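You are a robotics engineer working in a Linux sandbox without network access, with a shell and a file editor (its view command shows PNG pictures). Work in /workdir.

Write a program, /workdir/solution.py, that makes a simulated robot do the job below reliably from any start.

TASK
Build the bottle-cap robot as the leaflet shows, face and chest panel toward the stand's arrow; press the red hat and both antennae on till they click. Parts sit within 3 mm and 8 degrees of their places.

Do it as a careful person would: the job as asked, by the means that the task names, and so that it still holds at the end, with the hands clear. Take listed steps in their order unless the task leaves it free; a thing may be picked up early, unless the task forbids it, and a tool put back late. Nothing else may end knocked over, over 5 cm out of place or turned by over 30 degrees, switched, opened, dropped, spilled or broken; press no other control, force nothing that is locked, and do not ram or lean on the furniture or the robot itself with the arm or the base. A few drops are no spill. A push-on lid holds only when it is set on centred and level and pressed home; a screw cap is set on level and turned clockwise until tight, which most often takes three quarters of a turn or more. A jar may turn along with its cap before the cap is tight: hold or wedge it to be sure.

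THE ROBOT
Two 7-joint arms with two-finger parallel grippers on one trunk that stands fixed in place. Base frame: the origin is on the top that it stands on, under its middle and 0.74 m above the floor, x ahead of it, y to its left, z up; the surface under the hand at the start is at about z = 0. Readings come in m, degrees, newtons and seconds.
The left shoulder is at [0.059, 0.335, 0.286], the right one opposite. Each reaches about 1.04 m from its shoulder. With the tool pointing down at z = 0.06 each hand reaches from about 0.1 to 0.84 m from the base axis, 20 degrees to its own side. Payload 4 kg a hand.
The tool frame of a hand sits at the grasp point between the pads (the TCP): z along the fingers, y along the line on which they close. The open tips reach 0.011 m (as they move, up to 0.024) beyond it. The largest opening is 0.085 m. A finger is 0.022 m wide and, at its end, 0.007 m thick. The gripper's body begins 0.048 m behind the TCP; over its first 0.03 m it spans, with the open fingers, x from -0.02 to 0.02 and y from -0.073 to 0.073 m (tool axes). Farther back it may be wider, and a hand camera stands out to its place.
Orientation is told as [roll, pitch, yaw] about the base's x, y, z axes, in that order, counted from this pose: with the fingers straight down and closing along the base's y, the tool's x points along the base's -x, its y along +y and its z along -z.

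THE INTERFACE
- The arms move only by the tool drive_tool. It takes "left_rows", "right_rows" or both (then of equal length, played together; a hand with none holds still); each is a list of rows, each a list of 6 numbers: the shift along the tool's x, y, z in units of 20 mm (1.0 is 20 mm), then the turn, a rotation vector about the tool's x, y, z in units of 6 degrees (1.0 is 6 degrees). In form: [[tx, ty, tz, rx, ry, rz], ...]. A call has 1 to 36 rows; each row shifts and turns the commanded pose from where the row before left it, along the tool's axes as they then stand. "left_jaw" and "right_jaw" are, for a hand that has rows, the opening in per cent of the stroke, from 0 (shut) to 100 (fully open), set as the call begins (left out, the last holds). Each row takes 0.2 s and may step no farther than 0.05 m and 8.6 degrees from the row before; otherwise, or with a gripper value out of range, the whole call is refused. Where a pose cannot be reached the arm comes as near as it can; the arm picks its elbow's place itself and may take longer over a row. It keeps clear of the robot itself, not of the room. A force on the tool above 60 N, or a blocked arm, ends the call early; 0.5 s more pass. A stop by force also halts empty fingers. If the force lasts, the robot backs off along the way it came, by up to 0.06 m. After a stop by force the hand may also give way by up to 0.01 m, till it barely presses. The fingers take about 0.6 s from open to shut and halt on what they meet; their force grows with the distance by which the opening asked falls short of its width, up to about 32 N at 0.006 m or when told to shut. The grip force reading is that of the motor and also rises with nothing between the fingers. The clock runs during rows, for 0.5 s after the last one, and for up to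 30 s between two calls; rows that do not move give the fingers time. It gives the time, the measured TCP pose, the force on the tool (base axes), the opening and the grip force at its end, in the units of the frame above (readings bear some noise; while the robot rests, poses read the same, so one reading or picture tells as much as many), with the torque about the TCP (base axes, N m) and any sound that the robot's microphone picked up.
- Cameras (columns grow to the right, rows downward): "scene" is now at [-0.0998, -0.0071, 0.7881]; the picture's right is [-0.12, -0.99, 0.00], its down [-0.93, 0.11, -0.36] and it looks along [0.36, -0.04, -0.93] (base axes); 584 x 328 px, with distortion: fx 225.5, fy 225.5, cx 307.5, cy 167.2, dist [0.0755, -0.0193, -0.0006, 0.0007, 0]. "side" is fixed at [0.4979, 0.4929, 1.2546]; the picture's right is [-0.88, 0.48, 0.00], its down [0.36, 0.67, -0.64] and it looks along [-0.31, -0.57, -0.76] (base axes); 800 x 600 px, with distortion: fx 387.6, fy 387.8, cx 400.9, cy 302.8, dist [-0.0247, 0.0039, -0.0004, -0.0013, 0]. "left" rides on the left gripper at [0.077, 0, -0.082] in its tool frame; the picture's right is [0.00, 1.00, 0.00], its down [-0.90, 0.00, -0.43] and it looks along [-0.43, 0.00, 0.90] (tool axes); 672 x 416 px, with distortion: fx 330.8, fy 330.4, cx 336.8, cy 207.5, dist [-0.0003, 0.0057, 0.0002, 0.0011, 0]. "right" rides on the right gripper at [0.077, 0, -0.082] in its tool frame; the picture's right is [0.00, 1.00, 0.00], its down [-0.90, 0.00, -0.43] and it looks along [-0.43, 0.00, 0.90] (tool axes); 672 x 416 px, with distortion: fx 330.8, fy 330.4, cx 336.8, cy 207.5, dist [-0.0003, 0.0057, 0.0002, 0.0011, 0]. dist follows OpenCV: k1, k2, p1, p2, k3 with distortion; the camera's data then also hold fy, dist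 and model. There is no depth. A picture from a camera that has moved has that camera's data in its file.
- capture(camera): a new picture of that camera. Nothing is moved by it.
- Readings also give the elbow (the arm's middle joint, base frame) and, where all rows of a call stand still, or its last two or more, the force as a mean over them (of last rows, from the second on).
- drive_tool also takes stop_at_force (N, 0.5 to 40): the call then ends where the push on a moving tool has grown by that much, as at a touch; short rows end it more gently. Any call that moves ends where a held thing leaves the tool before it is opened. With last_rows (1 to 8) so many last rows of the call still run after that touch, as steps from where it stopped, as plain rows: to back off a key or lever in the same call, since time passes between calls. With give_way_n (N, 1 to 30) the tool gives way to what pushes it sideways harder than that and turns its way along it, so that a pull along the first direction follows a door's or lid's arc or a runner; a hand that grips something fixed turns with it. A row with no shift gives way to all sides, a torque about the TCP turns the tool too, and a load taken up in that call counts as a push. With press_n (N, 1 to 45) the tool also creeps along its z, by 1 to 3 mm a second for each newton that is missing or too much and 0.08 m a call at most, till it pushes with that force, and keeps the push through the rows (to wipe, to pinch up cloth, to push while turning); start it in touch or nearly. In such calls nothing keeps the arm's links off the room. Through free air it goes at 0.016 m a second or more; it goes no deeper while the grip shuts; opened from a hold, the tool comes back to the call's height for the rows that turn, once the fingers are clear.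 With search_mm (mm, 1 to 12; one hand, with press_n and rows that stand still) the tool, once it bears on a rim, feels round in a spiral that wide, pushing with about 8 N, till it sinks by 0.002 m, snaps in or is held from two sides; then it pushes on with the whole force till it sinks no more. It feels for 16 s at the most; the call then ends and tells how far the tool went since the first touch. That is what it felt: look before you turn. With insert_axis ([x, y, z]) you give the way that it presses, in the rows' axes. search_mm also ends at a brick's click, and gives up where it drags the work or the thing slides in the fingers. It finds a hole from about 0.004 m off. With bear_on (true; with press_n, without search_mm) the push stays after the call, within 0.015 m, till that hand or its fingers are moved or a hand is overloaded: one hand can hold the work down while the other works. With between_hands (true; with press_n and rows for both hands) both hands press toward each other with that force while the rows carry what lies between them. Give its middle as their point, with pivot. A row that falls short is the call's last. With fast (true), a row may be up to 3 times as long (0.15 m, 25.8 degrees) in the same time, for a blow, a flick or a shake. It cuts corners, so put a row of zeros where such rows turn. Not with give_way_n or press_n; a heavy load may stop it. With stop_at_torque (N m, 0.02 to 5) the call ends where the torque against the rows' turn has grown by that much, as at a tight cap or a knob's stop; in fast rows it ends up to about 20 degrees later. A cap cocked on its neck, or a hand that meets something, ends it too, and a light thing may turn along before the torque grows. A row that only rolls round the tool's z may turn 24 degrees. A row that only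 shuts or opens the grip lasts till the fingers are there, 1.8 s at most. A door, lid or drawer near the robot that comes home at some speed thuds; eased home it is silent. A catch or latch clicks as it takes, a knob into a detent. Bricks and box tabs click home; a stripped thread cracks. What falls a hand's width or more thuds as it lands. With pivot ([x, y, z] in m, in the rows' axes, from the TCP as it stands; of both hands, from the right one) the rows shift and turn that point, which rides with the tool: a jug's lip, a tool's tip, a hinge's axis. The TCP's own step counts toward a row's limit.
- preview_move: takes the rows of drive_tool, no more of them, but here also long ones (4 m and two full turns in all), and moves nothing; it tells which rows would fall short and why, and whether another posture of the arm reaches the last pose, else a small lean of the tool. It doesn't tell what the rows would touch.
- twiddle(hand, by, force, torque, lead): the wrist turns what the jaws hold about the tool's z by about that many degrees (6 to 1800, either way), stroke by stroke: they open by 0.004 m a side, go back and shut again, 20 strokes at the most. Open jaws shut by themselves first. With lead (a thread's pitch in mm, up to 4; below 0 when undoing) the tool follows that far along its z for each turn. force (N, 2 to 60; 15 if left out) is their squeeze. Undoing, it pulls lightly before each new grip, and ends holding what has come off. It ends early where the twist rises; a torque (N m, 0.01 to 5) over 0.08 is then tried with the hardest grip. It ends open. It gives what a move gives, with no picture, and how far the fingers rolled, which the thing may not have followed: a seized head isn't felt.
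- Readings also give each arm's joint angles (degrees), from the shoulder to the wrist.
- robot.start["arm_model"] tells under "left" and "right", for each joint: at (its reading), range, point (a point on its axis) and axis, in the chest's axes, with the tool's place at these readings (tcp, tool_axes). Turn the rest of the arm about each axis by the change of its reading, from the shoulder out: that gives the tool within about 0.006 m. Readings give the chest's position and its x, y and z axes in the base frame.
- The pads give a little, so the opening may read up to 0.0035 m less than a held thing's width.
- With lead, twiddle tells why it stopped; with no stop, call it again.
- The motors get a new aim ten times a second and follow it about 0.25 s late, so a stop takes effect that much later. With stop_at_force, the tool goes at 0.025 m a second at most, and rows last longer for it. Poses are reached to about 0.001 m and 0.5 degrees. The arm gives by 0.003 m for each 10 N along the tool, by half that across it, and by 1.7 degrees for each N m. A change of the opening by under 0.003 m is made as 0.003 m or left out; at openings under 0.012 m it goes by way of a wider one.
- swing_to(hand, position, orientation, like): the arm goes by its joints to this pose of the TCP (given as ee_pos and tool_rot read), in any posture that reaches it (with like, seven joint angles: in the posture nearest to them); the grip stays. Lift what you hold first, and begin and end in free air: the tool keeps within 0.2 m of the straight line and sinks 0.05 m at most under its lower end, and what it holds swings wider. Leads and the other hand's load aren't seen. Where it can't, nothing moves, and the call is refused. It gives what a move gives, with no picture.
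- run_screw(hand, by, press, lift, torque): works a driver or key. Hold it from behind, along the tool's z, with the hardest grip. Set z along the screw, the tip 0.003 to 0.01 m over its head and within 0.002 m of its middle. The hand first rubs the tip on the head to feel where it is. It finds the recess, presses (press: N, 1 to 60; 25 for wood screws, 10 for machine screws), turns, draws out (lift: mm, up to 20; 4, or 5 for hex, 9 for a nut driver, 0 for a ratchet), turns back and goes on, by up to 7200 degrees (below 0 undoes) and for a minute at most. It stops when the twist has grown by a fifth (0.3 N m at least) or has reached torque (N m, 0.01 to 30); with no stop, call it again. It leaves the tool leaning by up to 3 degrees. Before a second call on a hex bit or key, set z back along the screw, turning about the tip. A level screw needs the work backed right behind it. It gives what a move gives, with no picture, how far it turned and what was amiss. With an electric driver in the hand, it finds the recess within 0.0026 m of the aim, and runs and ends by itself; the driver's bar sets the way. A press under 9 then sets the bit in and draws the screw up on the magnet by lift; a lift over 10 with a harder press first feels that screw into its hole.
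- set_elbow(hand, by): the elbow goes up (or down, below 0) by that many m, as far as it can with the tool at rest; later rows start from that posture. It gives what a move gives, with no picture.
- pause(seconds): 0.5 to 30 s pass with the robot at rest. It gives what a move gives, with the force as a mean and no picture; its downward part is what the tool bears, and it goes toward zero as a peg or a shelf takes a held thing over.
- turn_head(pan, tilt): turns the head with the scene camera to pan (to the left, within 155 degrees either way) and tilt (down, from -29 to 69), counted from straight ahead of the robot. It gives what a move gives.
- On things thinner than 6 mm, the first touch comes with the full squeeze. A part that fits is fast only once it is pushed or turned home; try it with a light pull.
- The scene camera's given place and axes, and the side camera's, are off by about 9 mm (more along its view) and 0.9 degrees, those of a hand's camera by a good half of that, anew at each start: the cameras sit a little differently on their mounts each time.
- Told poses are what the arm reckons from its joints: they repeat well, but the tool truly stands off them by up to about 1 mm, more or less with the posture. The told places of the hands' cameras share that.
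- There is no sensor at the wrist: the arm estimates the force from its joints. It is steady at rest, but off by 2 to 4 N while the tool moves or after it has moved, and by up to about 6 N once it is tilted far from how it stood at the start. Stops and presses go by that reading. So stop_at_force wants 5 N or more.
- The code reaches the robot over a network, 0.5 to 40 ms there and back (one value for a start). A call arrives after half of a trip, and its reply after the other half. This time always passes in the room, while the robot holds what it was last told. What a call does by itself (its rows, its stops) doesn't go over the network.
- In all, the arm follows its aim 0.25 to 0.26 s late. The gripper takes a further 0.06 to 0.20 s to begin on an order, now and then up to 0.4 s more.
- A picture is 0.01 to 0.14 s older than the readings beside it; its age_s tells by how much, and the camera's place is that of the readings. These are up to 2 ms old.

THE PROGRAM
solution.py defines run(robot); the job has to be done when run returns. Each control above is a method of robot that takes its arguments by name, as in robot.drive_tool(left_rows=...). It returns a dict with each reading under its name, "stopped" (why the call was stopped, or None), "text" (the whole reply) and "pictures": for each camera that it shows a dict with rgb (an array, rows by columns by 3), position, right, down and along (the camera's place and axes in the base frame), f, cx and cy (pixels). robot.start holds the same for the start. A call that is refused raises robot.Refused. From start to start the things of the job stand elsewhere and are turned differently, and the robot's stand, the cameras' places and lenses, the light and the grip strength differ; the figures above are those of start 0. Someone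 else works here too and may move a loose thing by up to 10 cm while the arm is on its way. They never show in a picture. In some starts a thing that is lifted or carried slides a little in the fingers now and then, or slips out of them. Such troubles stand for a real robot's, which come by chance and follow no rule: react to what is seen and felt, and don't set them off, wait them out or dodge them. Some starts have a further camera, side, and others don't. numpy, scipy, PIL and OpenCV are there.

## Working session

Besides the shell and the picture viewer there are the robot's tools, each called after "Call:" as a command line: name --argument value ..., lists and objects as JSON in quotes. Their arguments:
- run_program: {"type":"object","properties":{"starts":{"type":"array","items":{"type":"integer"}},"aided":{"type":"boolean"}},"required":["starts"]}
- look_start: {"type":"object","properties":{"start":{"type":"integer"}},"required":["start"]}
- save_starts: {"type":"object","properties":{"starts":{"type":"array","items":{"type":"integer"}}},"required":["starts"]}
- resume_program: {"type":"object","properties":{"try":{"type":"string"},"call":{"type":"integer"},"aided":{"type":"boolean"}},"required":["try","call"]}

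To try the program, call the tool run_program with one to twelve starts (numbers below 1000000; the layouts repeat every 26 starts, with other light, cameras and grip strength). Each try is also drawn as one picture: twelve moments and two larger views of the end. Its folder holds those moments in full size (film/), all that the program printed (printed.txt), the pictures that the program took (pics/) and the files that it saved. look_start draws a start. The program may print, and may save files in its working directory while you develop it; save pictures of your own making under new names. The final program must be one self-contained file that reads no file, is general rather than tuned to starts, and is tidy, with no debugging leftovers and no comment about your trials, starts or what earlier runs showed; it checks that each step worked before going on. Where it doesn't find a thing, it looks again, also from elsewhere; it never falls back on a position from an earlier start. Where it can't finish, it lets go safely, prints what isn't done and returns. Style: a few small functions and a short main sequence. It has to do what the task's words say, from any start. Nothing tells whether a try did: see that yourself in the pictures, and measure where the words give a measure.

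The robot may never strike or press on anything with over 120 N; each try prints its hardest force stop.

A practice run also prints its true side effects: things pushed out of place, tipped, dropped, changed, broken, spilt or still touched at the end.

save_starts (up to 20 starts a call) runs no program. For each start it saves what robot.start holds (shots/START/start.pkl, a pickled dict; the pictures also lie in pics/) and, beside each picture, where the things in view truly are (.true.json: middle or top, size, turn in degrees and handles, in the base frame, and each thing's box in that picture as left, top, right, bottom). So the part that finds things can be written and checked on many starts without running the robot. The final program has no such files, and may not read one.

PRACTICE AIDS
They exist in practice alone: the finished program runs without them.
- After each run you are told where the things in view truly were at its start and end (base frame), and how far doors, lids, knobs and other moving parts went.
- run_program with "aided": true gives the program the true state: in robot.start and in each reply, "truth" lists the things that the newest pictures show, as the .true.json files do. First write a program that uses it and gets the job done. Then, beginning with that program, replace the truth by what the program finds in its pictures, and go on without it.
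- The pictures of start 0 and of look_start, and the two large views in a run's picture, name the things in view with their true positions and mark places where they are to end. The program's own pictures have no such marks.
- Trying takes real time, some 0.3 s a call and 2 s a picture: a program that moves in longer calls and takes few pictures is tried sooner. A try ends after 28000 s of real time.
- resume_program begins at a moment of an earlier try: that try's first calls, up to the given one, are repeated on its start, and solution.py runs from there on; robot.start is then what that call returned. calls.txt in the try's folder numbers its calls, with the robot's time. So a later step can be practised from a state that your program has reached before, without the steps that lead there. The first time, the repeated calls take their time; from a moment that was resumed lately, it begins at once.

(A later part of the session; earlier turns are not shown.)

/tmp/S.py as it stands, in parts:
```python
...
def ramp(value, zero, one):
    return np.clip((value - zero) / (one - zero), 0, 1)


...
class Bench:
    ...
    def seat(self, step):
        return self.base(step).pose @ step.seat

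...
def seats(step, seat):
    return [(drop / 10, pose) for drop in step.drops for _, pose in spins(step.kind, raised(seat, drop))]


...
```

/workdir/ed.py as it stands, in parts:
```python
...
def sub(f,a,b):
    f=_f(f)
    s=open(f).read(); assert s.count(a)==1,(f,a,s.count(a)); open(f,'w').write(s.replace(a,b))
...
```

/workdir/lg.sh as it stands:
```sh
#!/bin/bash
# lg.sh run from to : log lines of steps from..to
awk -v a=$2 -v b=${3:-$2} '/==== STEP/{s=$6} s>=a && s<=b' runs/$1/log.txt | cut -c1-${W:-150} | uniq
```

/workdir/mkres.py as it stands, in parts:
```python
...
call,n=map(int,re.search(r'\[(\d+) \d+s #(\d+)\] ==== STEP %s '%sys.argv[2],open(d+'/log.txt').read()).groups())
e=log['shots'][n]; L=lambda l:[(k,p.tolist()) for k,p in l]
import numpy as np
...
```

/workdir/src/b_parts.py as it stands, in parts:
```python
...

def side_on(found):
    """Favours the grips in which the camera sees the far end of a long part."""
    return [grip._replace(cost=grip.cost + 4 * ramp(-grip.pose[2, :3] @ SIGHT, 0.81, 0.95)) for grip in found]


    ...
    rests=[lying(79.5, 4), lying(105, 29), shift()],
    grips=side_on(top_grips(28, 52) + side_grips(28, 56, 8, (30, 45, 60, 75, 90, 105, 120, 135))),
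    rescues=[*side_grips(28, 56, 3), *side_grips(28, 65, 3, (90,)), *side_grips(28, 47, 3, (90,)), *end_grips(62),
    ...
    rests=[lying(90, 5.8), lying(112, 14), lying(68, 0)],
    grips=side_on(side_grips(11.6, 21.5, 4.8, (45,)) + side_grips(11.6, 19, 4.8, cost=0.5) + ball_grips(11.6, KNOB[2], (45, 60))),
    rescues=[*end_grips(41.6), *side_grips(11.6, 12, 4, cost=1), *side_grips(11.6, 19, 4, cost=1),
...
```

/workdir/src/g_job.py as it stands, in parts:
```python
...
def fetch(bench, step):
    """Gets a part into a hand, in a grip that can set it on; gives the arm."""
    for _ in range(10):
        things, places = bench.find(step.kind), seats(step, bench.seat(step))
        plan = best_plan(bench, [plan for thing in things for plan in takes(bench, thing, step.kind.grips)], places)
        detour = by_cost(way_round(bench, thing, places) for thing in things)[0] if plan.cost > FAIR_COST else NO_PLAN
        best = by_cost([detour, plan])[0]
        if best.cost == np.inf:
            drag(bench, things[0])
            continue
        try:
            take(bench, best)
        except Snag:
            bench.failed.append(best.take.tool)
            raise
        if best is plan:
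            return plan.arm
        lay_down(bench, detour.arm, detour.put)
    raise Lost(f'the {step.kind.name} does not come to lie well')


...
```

View /workdir/v/a.png

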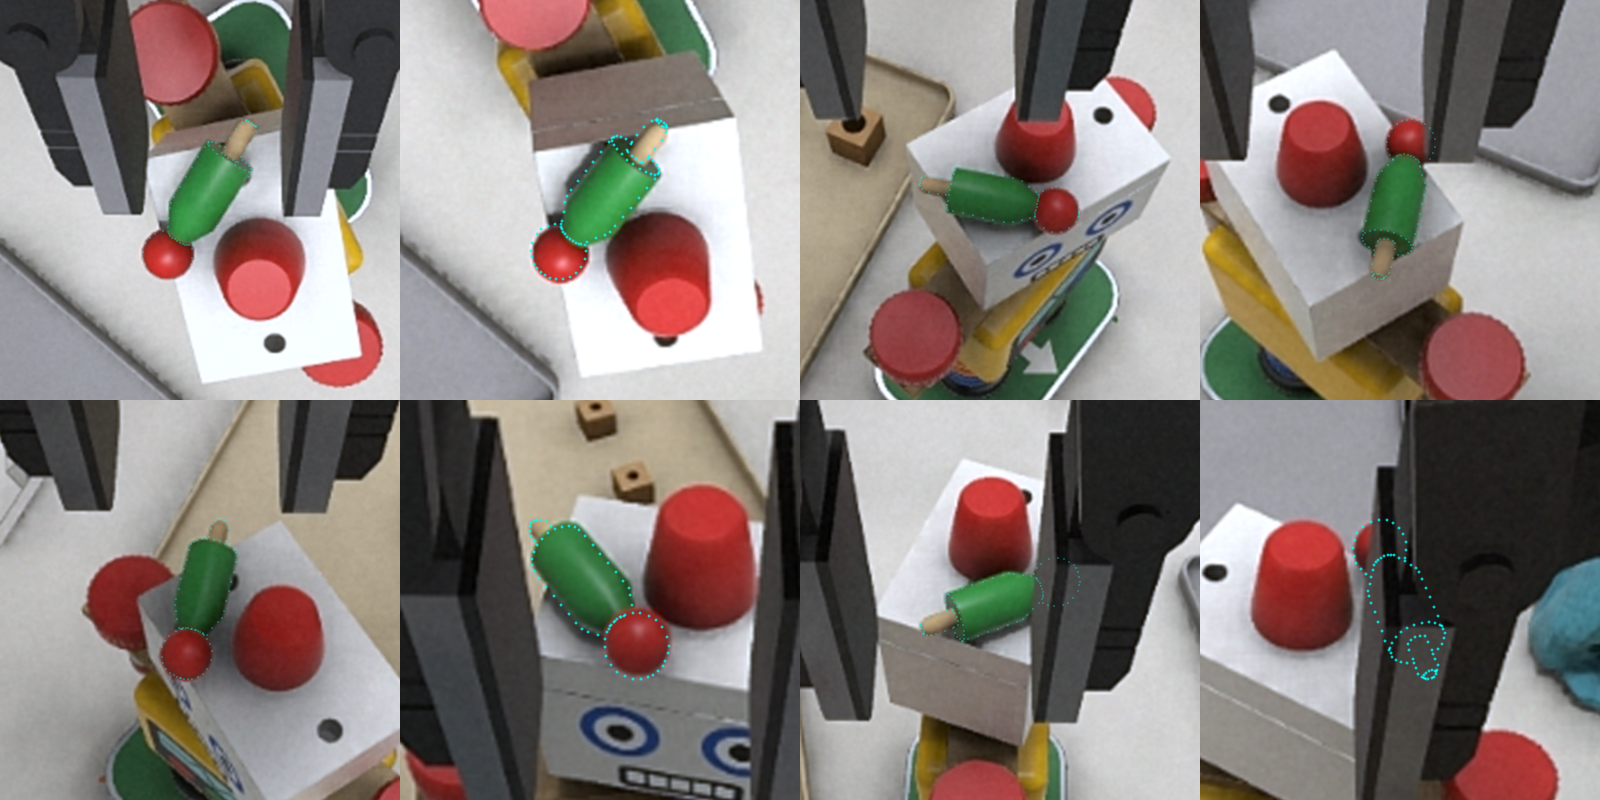

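```bash
cd /workdir; cat > /tmp/e.py <<'E'
import sys; sys.path.insert(0,'/workdir')
from ed import *
sub('src/g_job.py',"""seats(step, bench.seat(step))
        plan = best_plan""","""seats(step, bench.seat(step))
        things = [thing for thing in things if thing.low[2] > 12] or things   # one that lies on the model is in the way
        plan = best_plan""")
sub('src/b_parts.py','def side_on(found):','def side_on(cost, found):')
sub('src/b_parts.py','grip.cost + 4 * ramp(','grip.cost + cost * ramp(')
sub('src/b_parts.py','side_on(top_grips','side_on(4, top_grips')
sub('src/b_parts.py','side_on(side_grips','side_on(5, side_grips')
sub('/workdir/mkres.py',"e=log['shots'][n];","import os\nif 'N' in os.environ: n=int(os.environ['N']); call=log['shots'][n-1]['call']\ne=log['shots'][n];")
E
python /tmp/e.py; N=157 python mkres.py 027_start80 13 '
_s0 = Bench.survey
def _s1(b): _s0(b); b.lifted = ANTENNA; b.last_seen[ANTENNA] = b.built[0].middle
Bench.survey = _s1'; cat build.sh; sed -n 698,705p runs/027_start80/calls.txt | cut -c1-150
```

```text
resume at call 702
#!/bin/bash
# build.sh [extra file]: development build
cd /workdir; cat src/[a-y]_*.py src/z_dev.py $1 > solution.py; echo "run = _traced(run)" >> solution.py; python3 -m py_compile solution.py
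698 978.6 s pause
699 978.6 s capture
700 989.8 s swing_to
701 990.8 s pause
702 990.8 s capture
703 996.3 s swing_to
704 997.3 s pause
705 997.3 s capture
```

Call:
resume_program --try "027_start80" --call 702

```text
start 80: the program ran to its end; ended at 1298 s after 163 calls; force stops 0; side effects: none; picture: runs/028_start80/film.png
truly, at the start (base frame, m): robot stand middle [0.346, -0.179, 0.051], turned 165.0 degrees; wide bottle cap middle [0.357, 0.02, 0.011], turned -91.0 degrees; blue leg piece middle [0.259, 0.016, 0.016], turned -91.0 degrees; orange leg piece middle [0.262, 0.226, 0.016], turned -91.0 degrees; robot arm middle [0.279, -0.3, 0.035], turned -90.0 degrees; wide bottle cap middle [0.358, 0.1, 0.011], turned -91.0 degrees; blue leg piece middle [0.261, 0.156, 0.016], turned -91.0 degrees; orange leg piece middle [0.26, 0.086, 0.016], turned -91.0 degrees; robot arm middle [0.242, -0.381, 0.014], turned 13.0 degrees; robot body middle [0.382, -0.353, 0.067], turned -90.0 degrees; bottle cap middle [0.36, 0.19, 0.01], turned -91.0 degrees; robot head middle [0.382, -0.5, 0.024], turned -90.0 degrees; antenna middle [0.321, -0.359, 0.01], turned -168.0 degrees; robot leaflet middle [0.625, -0.454, 0.133], turned -88.0 degrees; teal painting t-shirt middle [0.563, -0.03, 0.037], its own corners (two of the hem, then the upper outer ends) [[0.483, -0.029, 0.002], [0.557, -0.018, 0.001], [0.612, -0.123, 0.001], [0.509, 0.053, 0.001]], the middle of its top edge [0.647, -0.043, 0.005], 19% lying open; beige parts tray middle [0.334, -0.415, 0.014], turned -90.0 degrees
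truly, at the end (base frame, m): robot stand middle [0.348, -0.18, 0.051], turned 165.0 degrees; wide bottle cap middle [0.327, -0.175, 0.025], turned -130.0 degrees; blue leg piece middle [0.327, -0.175, 0.044], turned 161.0 degrees; robot arm middle [0.297, -0.167, 0.126], turned 48.0 degrees; robot body middle [0.348, -0.18, 0.143], turned 165.0 degrees; robot head middle [0.348, -0.18, 0.177], turned 165.0 degrees; antenna middle [0.327, -0.175, 0.209], turned 140.0 degrees; antenna middle [0.37, -0.186, 0.209], turned 2.0 degrees; toothpaste cap middle [0.348, -0.18, 0.206], turned -149.0 degrees
```

```bash
cd /workdir; for r in runs/027_*; do echo "## $r $(grep END $r/log.txt)"; awk '/==== STEP/{s=$6} /SNAG|DRAG|thud|pop|blocked|in place False|not seen|passed its limit|LAY/{print s": "$0}' $r/log.txt | cut -c1-140; done
```

```text
## runs/027_start69 [721 1147s #154] END cpu 84 pictures 154
14: [633 976s #138] LAY DOWN
14: [709 1106s #151] SNAG the head does not face the way of the arrow
## runs/027_start77 [679 992s #146] END cpu 81 pictures 146
9: [378 568s #88] LAY DOWN
## runs/027_start78 [765 1273s #156] END cpu 142 pictures 156
14: [630 972s #135] SNAG the fingers did not close on the antenna
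14: [643 1002s #138] SNAG the antenna is not where it was
14: [667 1088s #140] LAY DOWN
14: [753 1233s #153] SNAG the head does not face the way of the arrow
## runs/027_start79 [750 1167s #158] END cpu 133 pictures 158
9: [376 567s #88] LAY DOWN
12: [515 768s #118] SNAG the hat is not where it was
13: [595 882s #131] LAY DOWN
14: [671 1014s #144] LAY DOWN
14: [738 1133s #155] SNAG the head does not face the way of the arrow
## runs/027_start80 [1052 1785s #244] END cpu 146 pictures 244
9: [377 562s #88] LAY DOWN
13: [692 960s #154] in place False [152, 153] [ 0.9 -0.5 -0. ] [-0.4  0.2  0.1] 0.11/54 0.21/54
13: [696 971s #155] in place False [152, 153, 154] [ 0.8 -1.  -0.1] [-0.6  0.5 -0. ] 0.12/50 0.19/54 0.12/46
13: [699 979s #156] in place False [152, 153, 154, 155] [ 1.  -1.9  0.5] [-1.3 -0.2  0.5] 0.14/52 0.19/53 0.12/46 0.13/46
13: [702 991s #157] in place False [152, 153, 154, 155, 156] [ 0.2 -2.   1.7] [-1.5 -0.2  0.3] 0.08/52 0.20/54 0.11/47 0.13/46 0.07/47
## runs/027_start81 [794 1256s #165] END cpu 218 pictures 165
9: [378 537s #88] LAY DOWN
13: [577 831s #128] SNAG the fingers did not close on the antenna
13: [592 880s #131] LAY DOWN
13: [624 938s #135]     pause ['heard: thud'] None
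13: [624 938s #135] SNAG the antenna slipped out of the fingers
13: [625 938s #135] SNAG the right arm was held up
13: [652 1017s #141] LAY DOWN
14: [717 1126s #152] LAY DOWN
## runs/027_start82 [729 1122s #155] END cpu 105 pictures 155
9: [373 588s #88] LAY DOWN
12: [515 805s #118] SNAG the hat is not where it was
13: [586 896s #131] SNAG the fingers did not close on the antenna
13: [601 920s #134] LAY DOWN
## runs/027_start83 [703 1124s #151] END cpu 124 pictures 151
10: [410 631s #95] SNAG the neck cap is not where it was
13: [566 874s #127] LAY DOWN
14: [625 968s #137] DRAG antenna [ 188.9 -305.6    9.4] yaw 64.0 tilt 89.9 12.12180314834807 (array([ 8.99, -4.39,  0.  ]),)
## runs/027_start84 [818 1358s #172] END cpu 144 pictures 172
9: [371 560s #88] LAY DOWN
13: [581 879s #128] LAY DOWN
14: [653 1004s #141] DRAG antenna [ 194.2 -468.2    8.9] yaw -74.0 tilt 89.6 17.937341107965878 (array([9.61, 2.76, 0.  ]),)
14: [678 1078s #147] DRAG antenna [ 198.6 -466.9    9. ] yaw -74.0 tilt 89.5 11.211288046283673 (array([25.95, 16.31,  0.  ]),)
14: [704 1139s #153] SNAG there is no room to take the antenna that way
14: [719 1174s #156] LAY DOWN
14: [804 1319s #169] SNAG the head does not face the way of the arrow
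## runs/027_start85 [752 1202s #157] END cpu 210 pictures 157
9: [381 583s #88] LAY DOWN
13: [571 889s #128] SNAG there is no room to take the antenna that way
13: [590 946s #131] LAY DOWN
14: [673 1076s #144] LAY DOWN
## runs/027_start86 [737 1171s #157] END cpu 118 pictures 157
9: [378 571s #88] SNAG there is no room to take the arm that way
9: [392 589s #91] LAY DOWN
9: [407 613s #94] SNAG the arm is not where it was
14: [649 1008s #141] LAY DOWN
14: [726 1144s #154] SNAG the head does not face the way of the arrow
## runs/027_start87 [732 1023s #159] END cpu 89 pictures 159
9: [375 524s #88] LAY DOWN
14: [640 865s #138]     drive_tool ['heard: thud'] stopped in row 2 (right hand): the held thing left the tool; the commanded pose is now th
14: [640 865s #138] SNAG the antenna slipped out of the fingers
14: [647 870s #140] in place False [138, 139] [-0.2 -0.3  0.1] [-0.   0.  -0.1] 0.05/72 0.02/54
14: [650 875s #141] in place False [138, 139, 140] [-2.2  1.1  0.5] [-0.1  0.  -0.3] 0.06/81 0.03/54 0.19/46
14: [653 882s #142] in place False [138, 139, 140, 141] [-2.3  1.1  0.6] [ 0.1 -0.   0. ] 0.06/81 0.04/54 0.18/46 0.05/46
14: [656 894s #143] in place False [138, 139, 140, 141, 142] [-1.4  0.9  0.6] [-0.1  0.1  0. ] 0.06/81 0.03/54 0.17/45 0.03/46 0.02/46
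```

```bash
cd /workdir; f() { W=170 ./lg.sh $1 $2 $2 | grep -v '^       [sbh]' | grep -v 'locate' | head -${3:-22}; echo; }; f 027_start78 14 20; f 027_start81 13 36; f 027_start82 13 18; f 027_start87 14 14
```

```text
[610 925s #132] ==== STEP 14 antenna
[610 925s #132] TAKE antenna left cost 12.0 [  67.9 -211.8    6.9] yaw 92.1 tilt 90.0 tilt 45/15 w 41.6 open 49.6
[623 958s #135] review [132, 133, 134] antenna missing [] tray [ 283.9 -298.5   -0.2] yaw -89.3
       antenna [  67.3 -212.2    8.4] yaw 91.7 tilt 90.1 sup 0.90/240
[628 969s #135]   push short 0.4 [ 0.1 -0.3 -0.1] z 27.6 load -0.8 open 45.9
[630 972s #135] SNAG the fingers did not close on the antenna
[631 973s #135] TAKE antenna left cost 13.2 [  67.3 -212.2    8.4] yaw 91.7 tilt 90.1 tilt 45/15 w 41.6 open 45.6
[643 1002s #138] review [135, 136, 137] antenna missing [] tray [ 283.9 -298.5   -0.2] yaw -89.3
       antenna [  16.7 -223.     8. ] yaw 102.3 tilt 89.6 sup 0.85/220
[643 1002s #138] SNAG the antenna is not where it was
[644 1008s #138] TAKE antenna right cost 13.2 [  16.7 -223.     8. ] yaw 102.3 tilt 89.6 tilt 45/0 w 41.6 open 49.6
[661 1070s #140] review [138, 139] antenna missing [] tray [ 283.9 -298.5   -0.2] yaw -89.3
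       antenna [  14.4 -222.6    6.4] yaw 101.6 tilt 89.9 sup 0.90/216
[665 1080s #140]   push short 0.6 [0.4 0.4 0.1] z 25.8 load 0.7 open 49.7
[667 1088s #140] taken, opening 41.3
[667 1088s #140] LAY DOWN
[678 1117s #140]   push short 1.6 [0.9 0.5 1.3] z 31.4 load 0.0 open 41.3
[680 1119s #140] TAKE antenna left cost 5.1 [268.3 219.2  12.1] yaw -44.8 tilt 90.1 tilt 15/75 w 11.6 open 25.6
[692 1136s #143] review [140, 141, 142] antenna missing [] tray [ 283.9 -298.5   -0.2] yaw -89.3
       antenna [267.2 217.2  11.7] yaw -43.2 tilt 88.7 sup 0.86/251

[561 782s #125] ==== STEP 13 antenna
[561 782s #125] TAKE antenna right cost 8.9 [ 262.8 -559.9   12.7] yaw -25.1 tilt 91.2 tilt 1/0 w 41.6 open 55.6
[573 824s #128] review [125, 126, 127] antenna missing [] tray [ 282.9 -466.     2.9] yaw -89.8
       antenna [ 260.8 -561.9   12.2] yaw -23.8 tilt 92.1 sup 0.77/255
       antenna [ 258.1 -438.7   12.1] yaw -151.3 tilt 88.7 sup 0.81/72
[575 827s #128]   push short 0.7 [-0.4 -0.1  0.6] z 32.0 load 0.3 open 56.4
[577 831s #128] SNAG the fingers did not close on the antenna
[578 832s #128] TAKE antenna right cost 9.0 [ 260.8 -561.9   12.2] yaw -23.8 tilt 92.1 tilt 2/0 w 11.6 open 25.6
[588 875s #131] review [128, 129, 130] antenna missing [] tray [ 284.2 -465.1    2.1] yaw -89.8
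       antenna [ 260.6 -560.1   12.6] yaw -24.7 tilt 88.2 sup 0.77/238
       antenna [ 259.7 -436.9   11.7] yaw -150.1 tilt 88.0 sup 0.70/197
[590 877s #131]   push short 0.2 [ 0.1  0.  -0.1] z 31.8 load -0.2 open 26.0
[592 880s #131] taken, opening 11.5
[592 880s #131] LAY DOWN
[598 893s #131]   push short 1.7 [0.3 0.  1.7] z 31.9 load 5.1 open 11.5
[600 896s #131] TAKE antenna right cost 6.5 [243.8  27.6  12.5] yaw -0.1 tilt 89.9 tilt 45/45 w 11.6 open 25.6
[613 918s #134] review [131, 132, 133] antenna missing [] tray [ 284.2 -465.1    2.1] yaw -89.8
       antenna [ 259.7 -436.9   11.7] yaw -150.1 tilt 88.0 sup 0.00/0
       antenna [242.   27.6  12.2] yaw 0.4 tilt 88.4 sup 0.87/207
[615 920s #134]   push short 0.5 [ 0.2  0.3 -0.3] z 32.7 load -0.2 open 25.7
[617 922s #134] taken, opening 10.9
[624 938s #135]     pause ['heard: thud'] None
[624 938s #135] SNAG the antenna slipped out of the fingers
[625 938s #135]     swing_to [] stopped (right hand): the held thing left the tool; the commanded pose is now the measured one
[625 938s #135] SNAG the right arm was held up
[638 961s #138] review [135, 136, 137] None missing [] tray [ 284.2 -465.1    2.1] yaw -89.8
[638 961s #138] TAKE antenna left cost 9.1 [ 92.3 -78.7   4.5] yaw 165.1 tilt 90.6 tilt 1/0 w 41.6 open 55.6
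[648 1012s #141] review [138, 139, 140] antenna missing [] tray [ 284.2 -465.1    2.1] yaw -89.8
       antenna [ 259.7 -436.9   11.7] yaw -150.1 tilt 88.0 sup 0.00/0
       antenna [ 93.4 -76.    7.3] yaw 165.3 tilt 90.0 sup 0.90/251
[650 1015s #141]   push short 0.6 [0.3 0.4 0.2] z 26.8 load 1.8 open 56.1
[652 1017s #141] taken, opening 41.2
[652 1017s #141] LAY DOWN
[655 1030s #141]   push short 0.8 [ 0.  -0.2  0.8] z 30.9 load 4.2 open 41.2
[657 1032s #141] TAKE antenna right cost 6.5 [243.5  27.3  11.6] yaw 0.1 tilt 89.9 tilt 45/45 w 11.6 open 25.6
[672 1056s #144] review [141, 142, 143] antenna missing [] tray [ 284.2 -465.1    2.1] yaw -89.8

[571 875s #128] ==== STEP 13 antenna
[571 875s #128] TAKE antenna right cost 7.9 [ 224.3 -545.7    9.7] yaw -55.2 tilt 90.9 tilt 31/60 w 11.6 open 25.6
[582 890s #131] review [128, 129, 130] antenna missing [] tray [ 284.8 -466.3    0.1] yaw -90.5
       antenna [ 225.9 -548.7   11.1] yaw -54.4 tilt 89.0 sup 0.89/230
       antenna [ 112.8 -612.5    7.4] yaw 39.0 tilt 89.5 sup 0.90/191
[584 893s #131]   push short 0.5 [ 0.  -0.4  0.2] z 33.3 load 1.7 open 26.0
[586 896s #131] SNAG the fingers did not close on the antenna
[587 897s #131] TAKE antenna right cost 8.6 [ 112.8 -612.5    7.4] yaw 39.0 tilt 89.5 tilt 0/nan w 41.6 open 55.6
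[597 915s #134] review [131, 132, 133] antenna missing [] tray [ 284.  -465.     1.2] yaw -90.3
       antenna [ 112.5 -612.     7.7] yaw 39.5 tilt 90.9 sup 0.89/267
       antenna [ 221.5 -543.4   11.6] yaw -42.8 tilt 90.4 sup 0.79/163
[599 918s #134]   push short 0.2 [ 0.   0.1 -0.2] z 26.8 load 1.7 open 56.0
[601 920s #134] taken, opening 41.2
[601 920s #134] LAY DOWN
[604 933s #134]   push short 0.4 [ 0.1 -0.3  0.2] z 30.4 load 3.4 open 41.2
[606 935s #134] TAKE antenna right cost 5.9 [ 304.7 -496.8   11.1] yaw -90.5 tilt 90.1 tilt 45/45 w 11.6 open 25.6
[619 961s #137] review [134, 135, 136] antenna missing [] tray [ 282.3 -464.     1.5] yaw -90.4
       antenna [ 305.8 -497.1   12. ] yaw -90.6 tilt 89.3 sup 0.86/235

[614 831s #133] ==== STEP 14 antenna
[614 831s #133] TAKE antenna right cost 7.8 [ 239.7 -564.9   10.3] yaw 35.5 tilt 89.8 tilt 30/59 w 11.6 open 25.6
[627 847s #136] review [133, 134, 135] antenna missing [] tray [ 286.7 -472.2    1.4] yaw -93.5
       antenna [ 240.5 -564.5   12.2] yaw 35.8 tilt 90.0 sup 0.90/245
[629 849s #136]   push short 0.6 [-0.2  0.2  0.5] z 34.3 load 0.3 open 25.2
[631 852s #136] taken, opening 11.6
[639 864s #138] held moved [ 0.5 -0.1  0.4] [ 1.1  0.9 -1.5] 0.84/70
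[640 865s #138]     drive_tool ['heard: thud'] stopped in row 2 (right hand): the held thing left the tool; the commanded pose is now the measured one
[640 865s #138] SNAG the antenna slipped out of the fingers
[647 870s #140] in place False [138, 139] [-0.2 -0.3  0.1] [-0.   0.  -0.1] 0.05/72 0.02/54
[650 875s #141] in place False [138, 139, 140] [-2.2  1.1  0.5] [-0.1  0.  -0.3] 0.06/81 0.03/54 0.19/46
[653 882s #142] in place False [138, 139, 140, 141] [-2.3  1.1  0.6] [ 0.1 -0.   0. ] 0.06/81 0.04/54 0.18/46 0.05/46
[656 894s #143] in place False [138, 139, 140, 141, 142] [-1.4  0.9  0.6] [-0.1  0.1  0. ] 0.06/81 0.03/54 0.17/45 0.03/46 0.02/46
[665 911s #146] review [143, 144, 145] None missing [] tray [ 285.2 -473.2    0.8] yaw -93.4
```

```bash
cd /workdir; cat > /tmp/e.py <<'E'
import sys; sys.path.insert(0,'/workdir')
from ed import *
sub('src/b_parts.py','def side_on(cost, found):','def side_on(found):')
sub('src/b_parts.py','grip.cost + cost * ramp(','grip.cost + 4 * ramp(')
sub('src/b_parts.py','side_on(4, top_grips','side_on(top_grips')
sub('src/b_parts.py','side_on(5, side_grips','side_on(side_grips')
E
python /tmp/e.py; W=150 ./lg.sh 028_start80 13 14 | grep -v '^       ' | grep -v 'locate\|review' | head -60; ./build.sh; cp -r src src_029
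```

```text
[3 992s #0] ==== STEP 13 antenna
[12 1007s #3] TAKE antenna right cost 9.0 [ 367.9 -181.7  202.8] yaw 102.3 tilt 89.3 tilt 1/0 w 41.6 open 55.6
[24 1050s #6]   push short 0.6 [-0.3 -0.3  0.4] z 223.3 load -0.4 open 55.6
[26 1053s #6] taken, opening 41.1
[26 1053s #6] LAY DOWN
[29 1064s #6]     drive_tool [] stopped in row 6 (right hand): the force on the tool changed by as much as was asked; the commanded pose now lies on t
[29 1064s #6]   push short 1.3 [-0.2  0.4  1.3] z 30.6 load 1.6 open 41.1
[31 1067s #6] TAKE antenna right cost 5.5 [ 382.5 -515.4   11.3] yaw -90.0 tilt 90.0 tilt 45/45 w 11.6 open 25.6
[45 1096s #9]   push short 0.5 [0.3 0.2 0.4] z 32.6 load 1.1 open 25.2
[47 1098s #9] taken, opening 11.7
[54 1113s #11] held moved [-0.2  0.1  0.1] [ 0.1  0.1 -0.1] 0.83/51
[57 1116s #12] held moved [-0.2  0.1  0.1] [ 0.   0.1 -0. ] 0.86/51
[60 1119s #12]   push short 0.4 [-0.1 -0.1 -0.4] z 221.0 load 0.8 open 11.7
[61 1120s #12]   push short 0.6 [ 0.1 -0.2  0.6] z 220.0 load 2.5 open 11.7
[62 1121s #12]   push short 2.3 [ 0.3 -0.5  2.2] z 219.6 load 5.4 open 11.7
[63 1122s #12]     drive_tool ['heard: snap'] None
[63 1122s #12]   push short 3.2 [ 0.7 -0.6  3.1] z 218.5 load 8.9 open 11.7
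[64 1123s #12] pressed True [ 382.7 -206.4  218.8]
[71 1128s #14] in place True [12, 13] [-0.5  0.1  0.1] [0.5 0.4 0.9] 0.86/67 0.78/77
[71 1128s #14] ==== STEP 14 antenna
[71 1128s #14] TAKE antenna right cost 7.3 [ 321.8 -359.    11.5] yaw 101.2 tilt 88.7 tilt 14/75 w 11.6 open 19.6
[84 1145s #17]   push short 0.7 [-0.3 -0.3  0.6] z 33.3 load 0.4 open 19.5
[86 1148s #17] taken, opening 11.7
[95 1169s #19] held moved [0.4 0.3 0.2] [-0. -1.  0.] 0.78/52
[100 1173s #20] held moved [0.4 0.2 0.2] [-0.  -0.9 -0. ] 0.81/52
[103 1177s #20]   push short 0.8 [-0.8  0.1  0. ] z 213.5 load 2.0 open 11.7
[104 1178s #20]   push short 1.6 [-0.9  0.3  1.2] z 212.7 load 5.9 open 11.7
[105 1179s #20]   push short 3.1 [-0.6  0.5  2.9] z 212.4 load 9.7 open 11.7
[106 1179s #20] pressed False [ 316.2 -147.   212.8]
[108 1180s #21] held moved [-0.   0.  -0.1] [ 0.  -0.4  0. ] 0.69/52
[115 1186s #23] in place True [21, 22] [0.3 0.2 1.7] [-0.1  0.1 -2.5] 0.80/69 0.79/81
[121 1197s #23]   push short 1.0 [0.2 0.2 0.9] z 254.0 load 3.2 open 0.0
[122 1198s #23]   push short 2.7 [0.9 1.  2.3] z 253.4 load 6.2 open 0.0
[123 1198s #23]     drive_tool ['heard: snap'] None
[123 1198s #23]   push short 3.6 [0.7 1.1 3.3] z 252.4 load 7.7 open 0.0
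[124 1199s #23] pressed True [ 329.8 -165.7  252.9]
[131 1205s #25] in place True [23, 24] [-0.1 -0.   0.2] [ 0.1  0.  -0.8] 0.83/49 0.88/44
[146 1255s #28]   push short 0.3 [ 0.  -0.3 -0.1] z 197.1 load 1.7 open 56.4
[148 1258s #28]   push short 0.6 [ 0.4 -0.3  0.3] z 197.5 load 2.9 open 42.1
[149 1260s #28] SNAG the head does not face the way of the arrow
[163 1298s #31] END cpu 41 pictures 31
```

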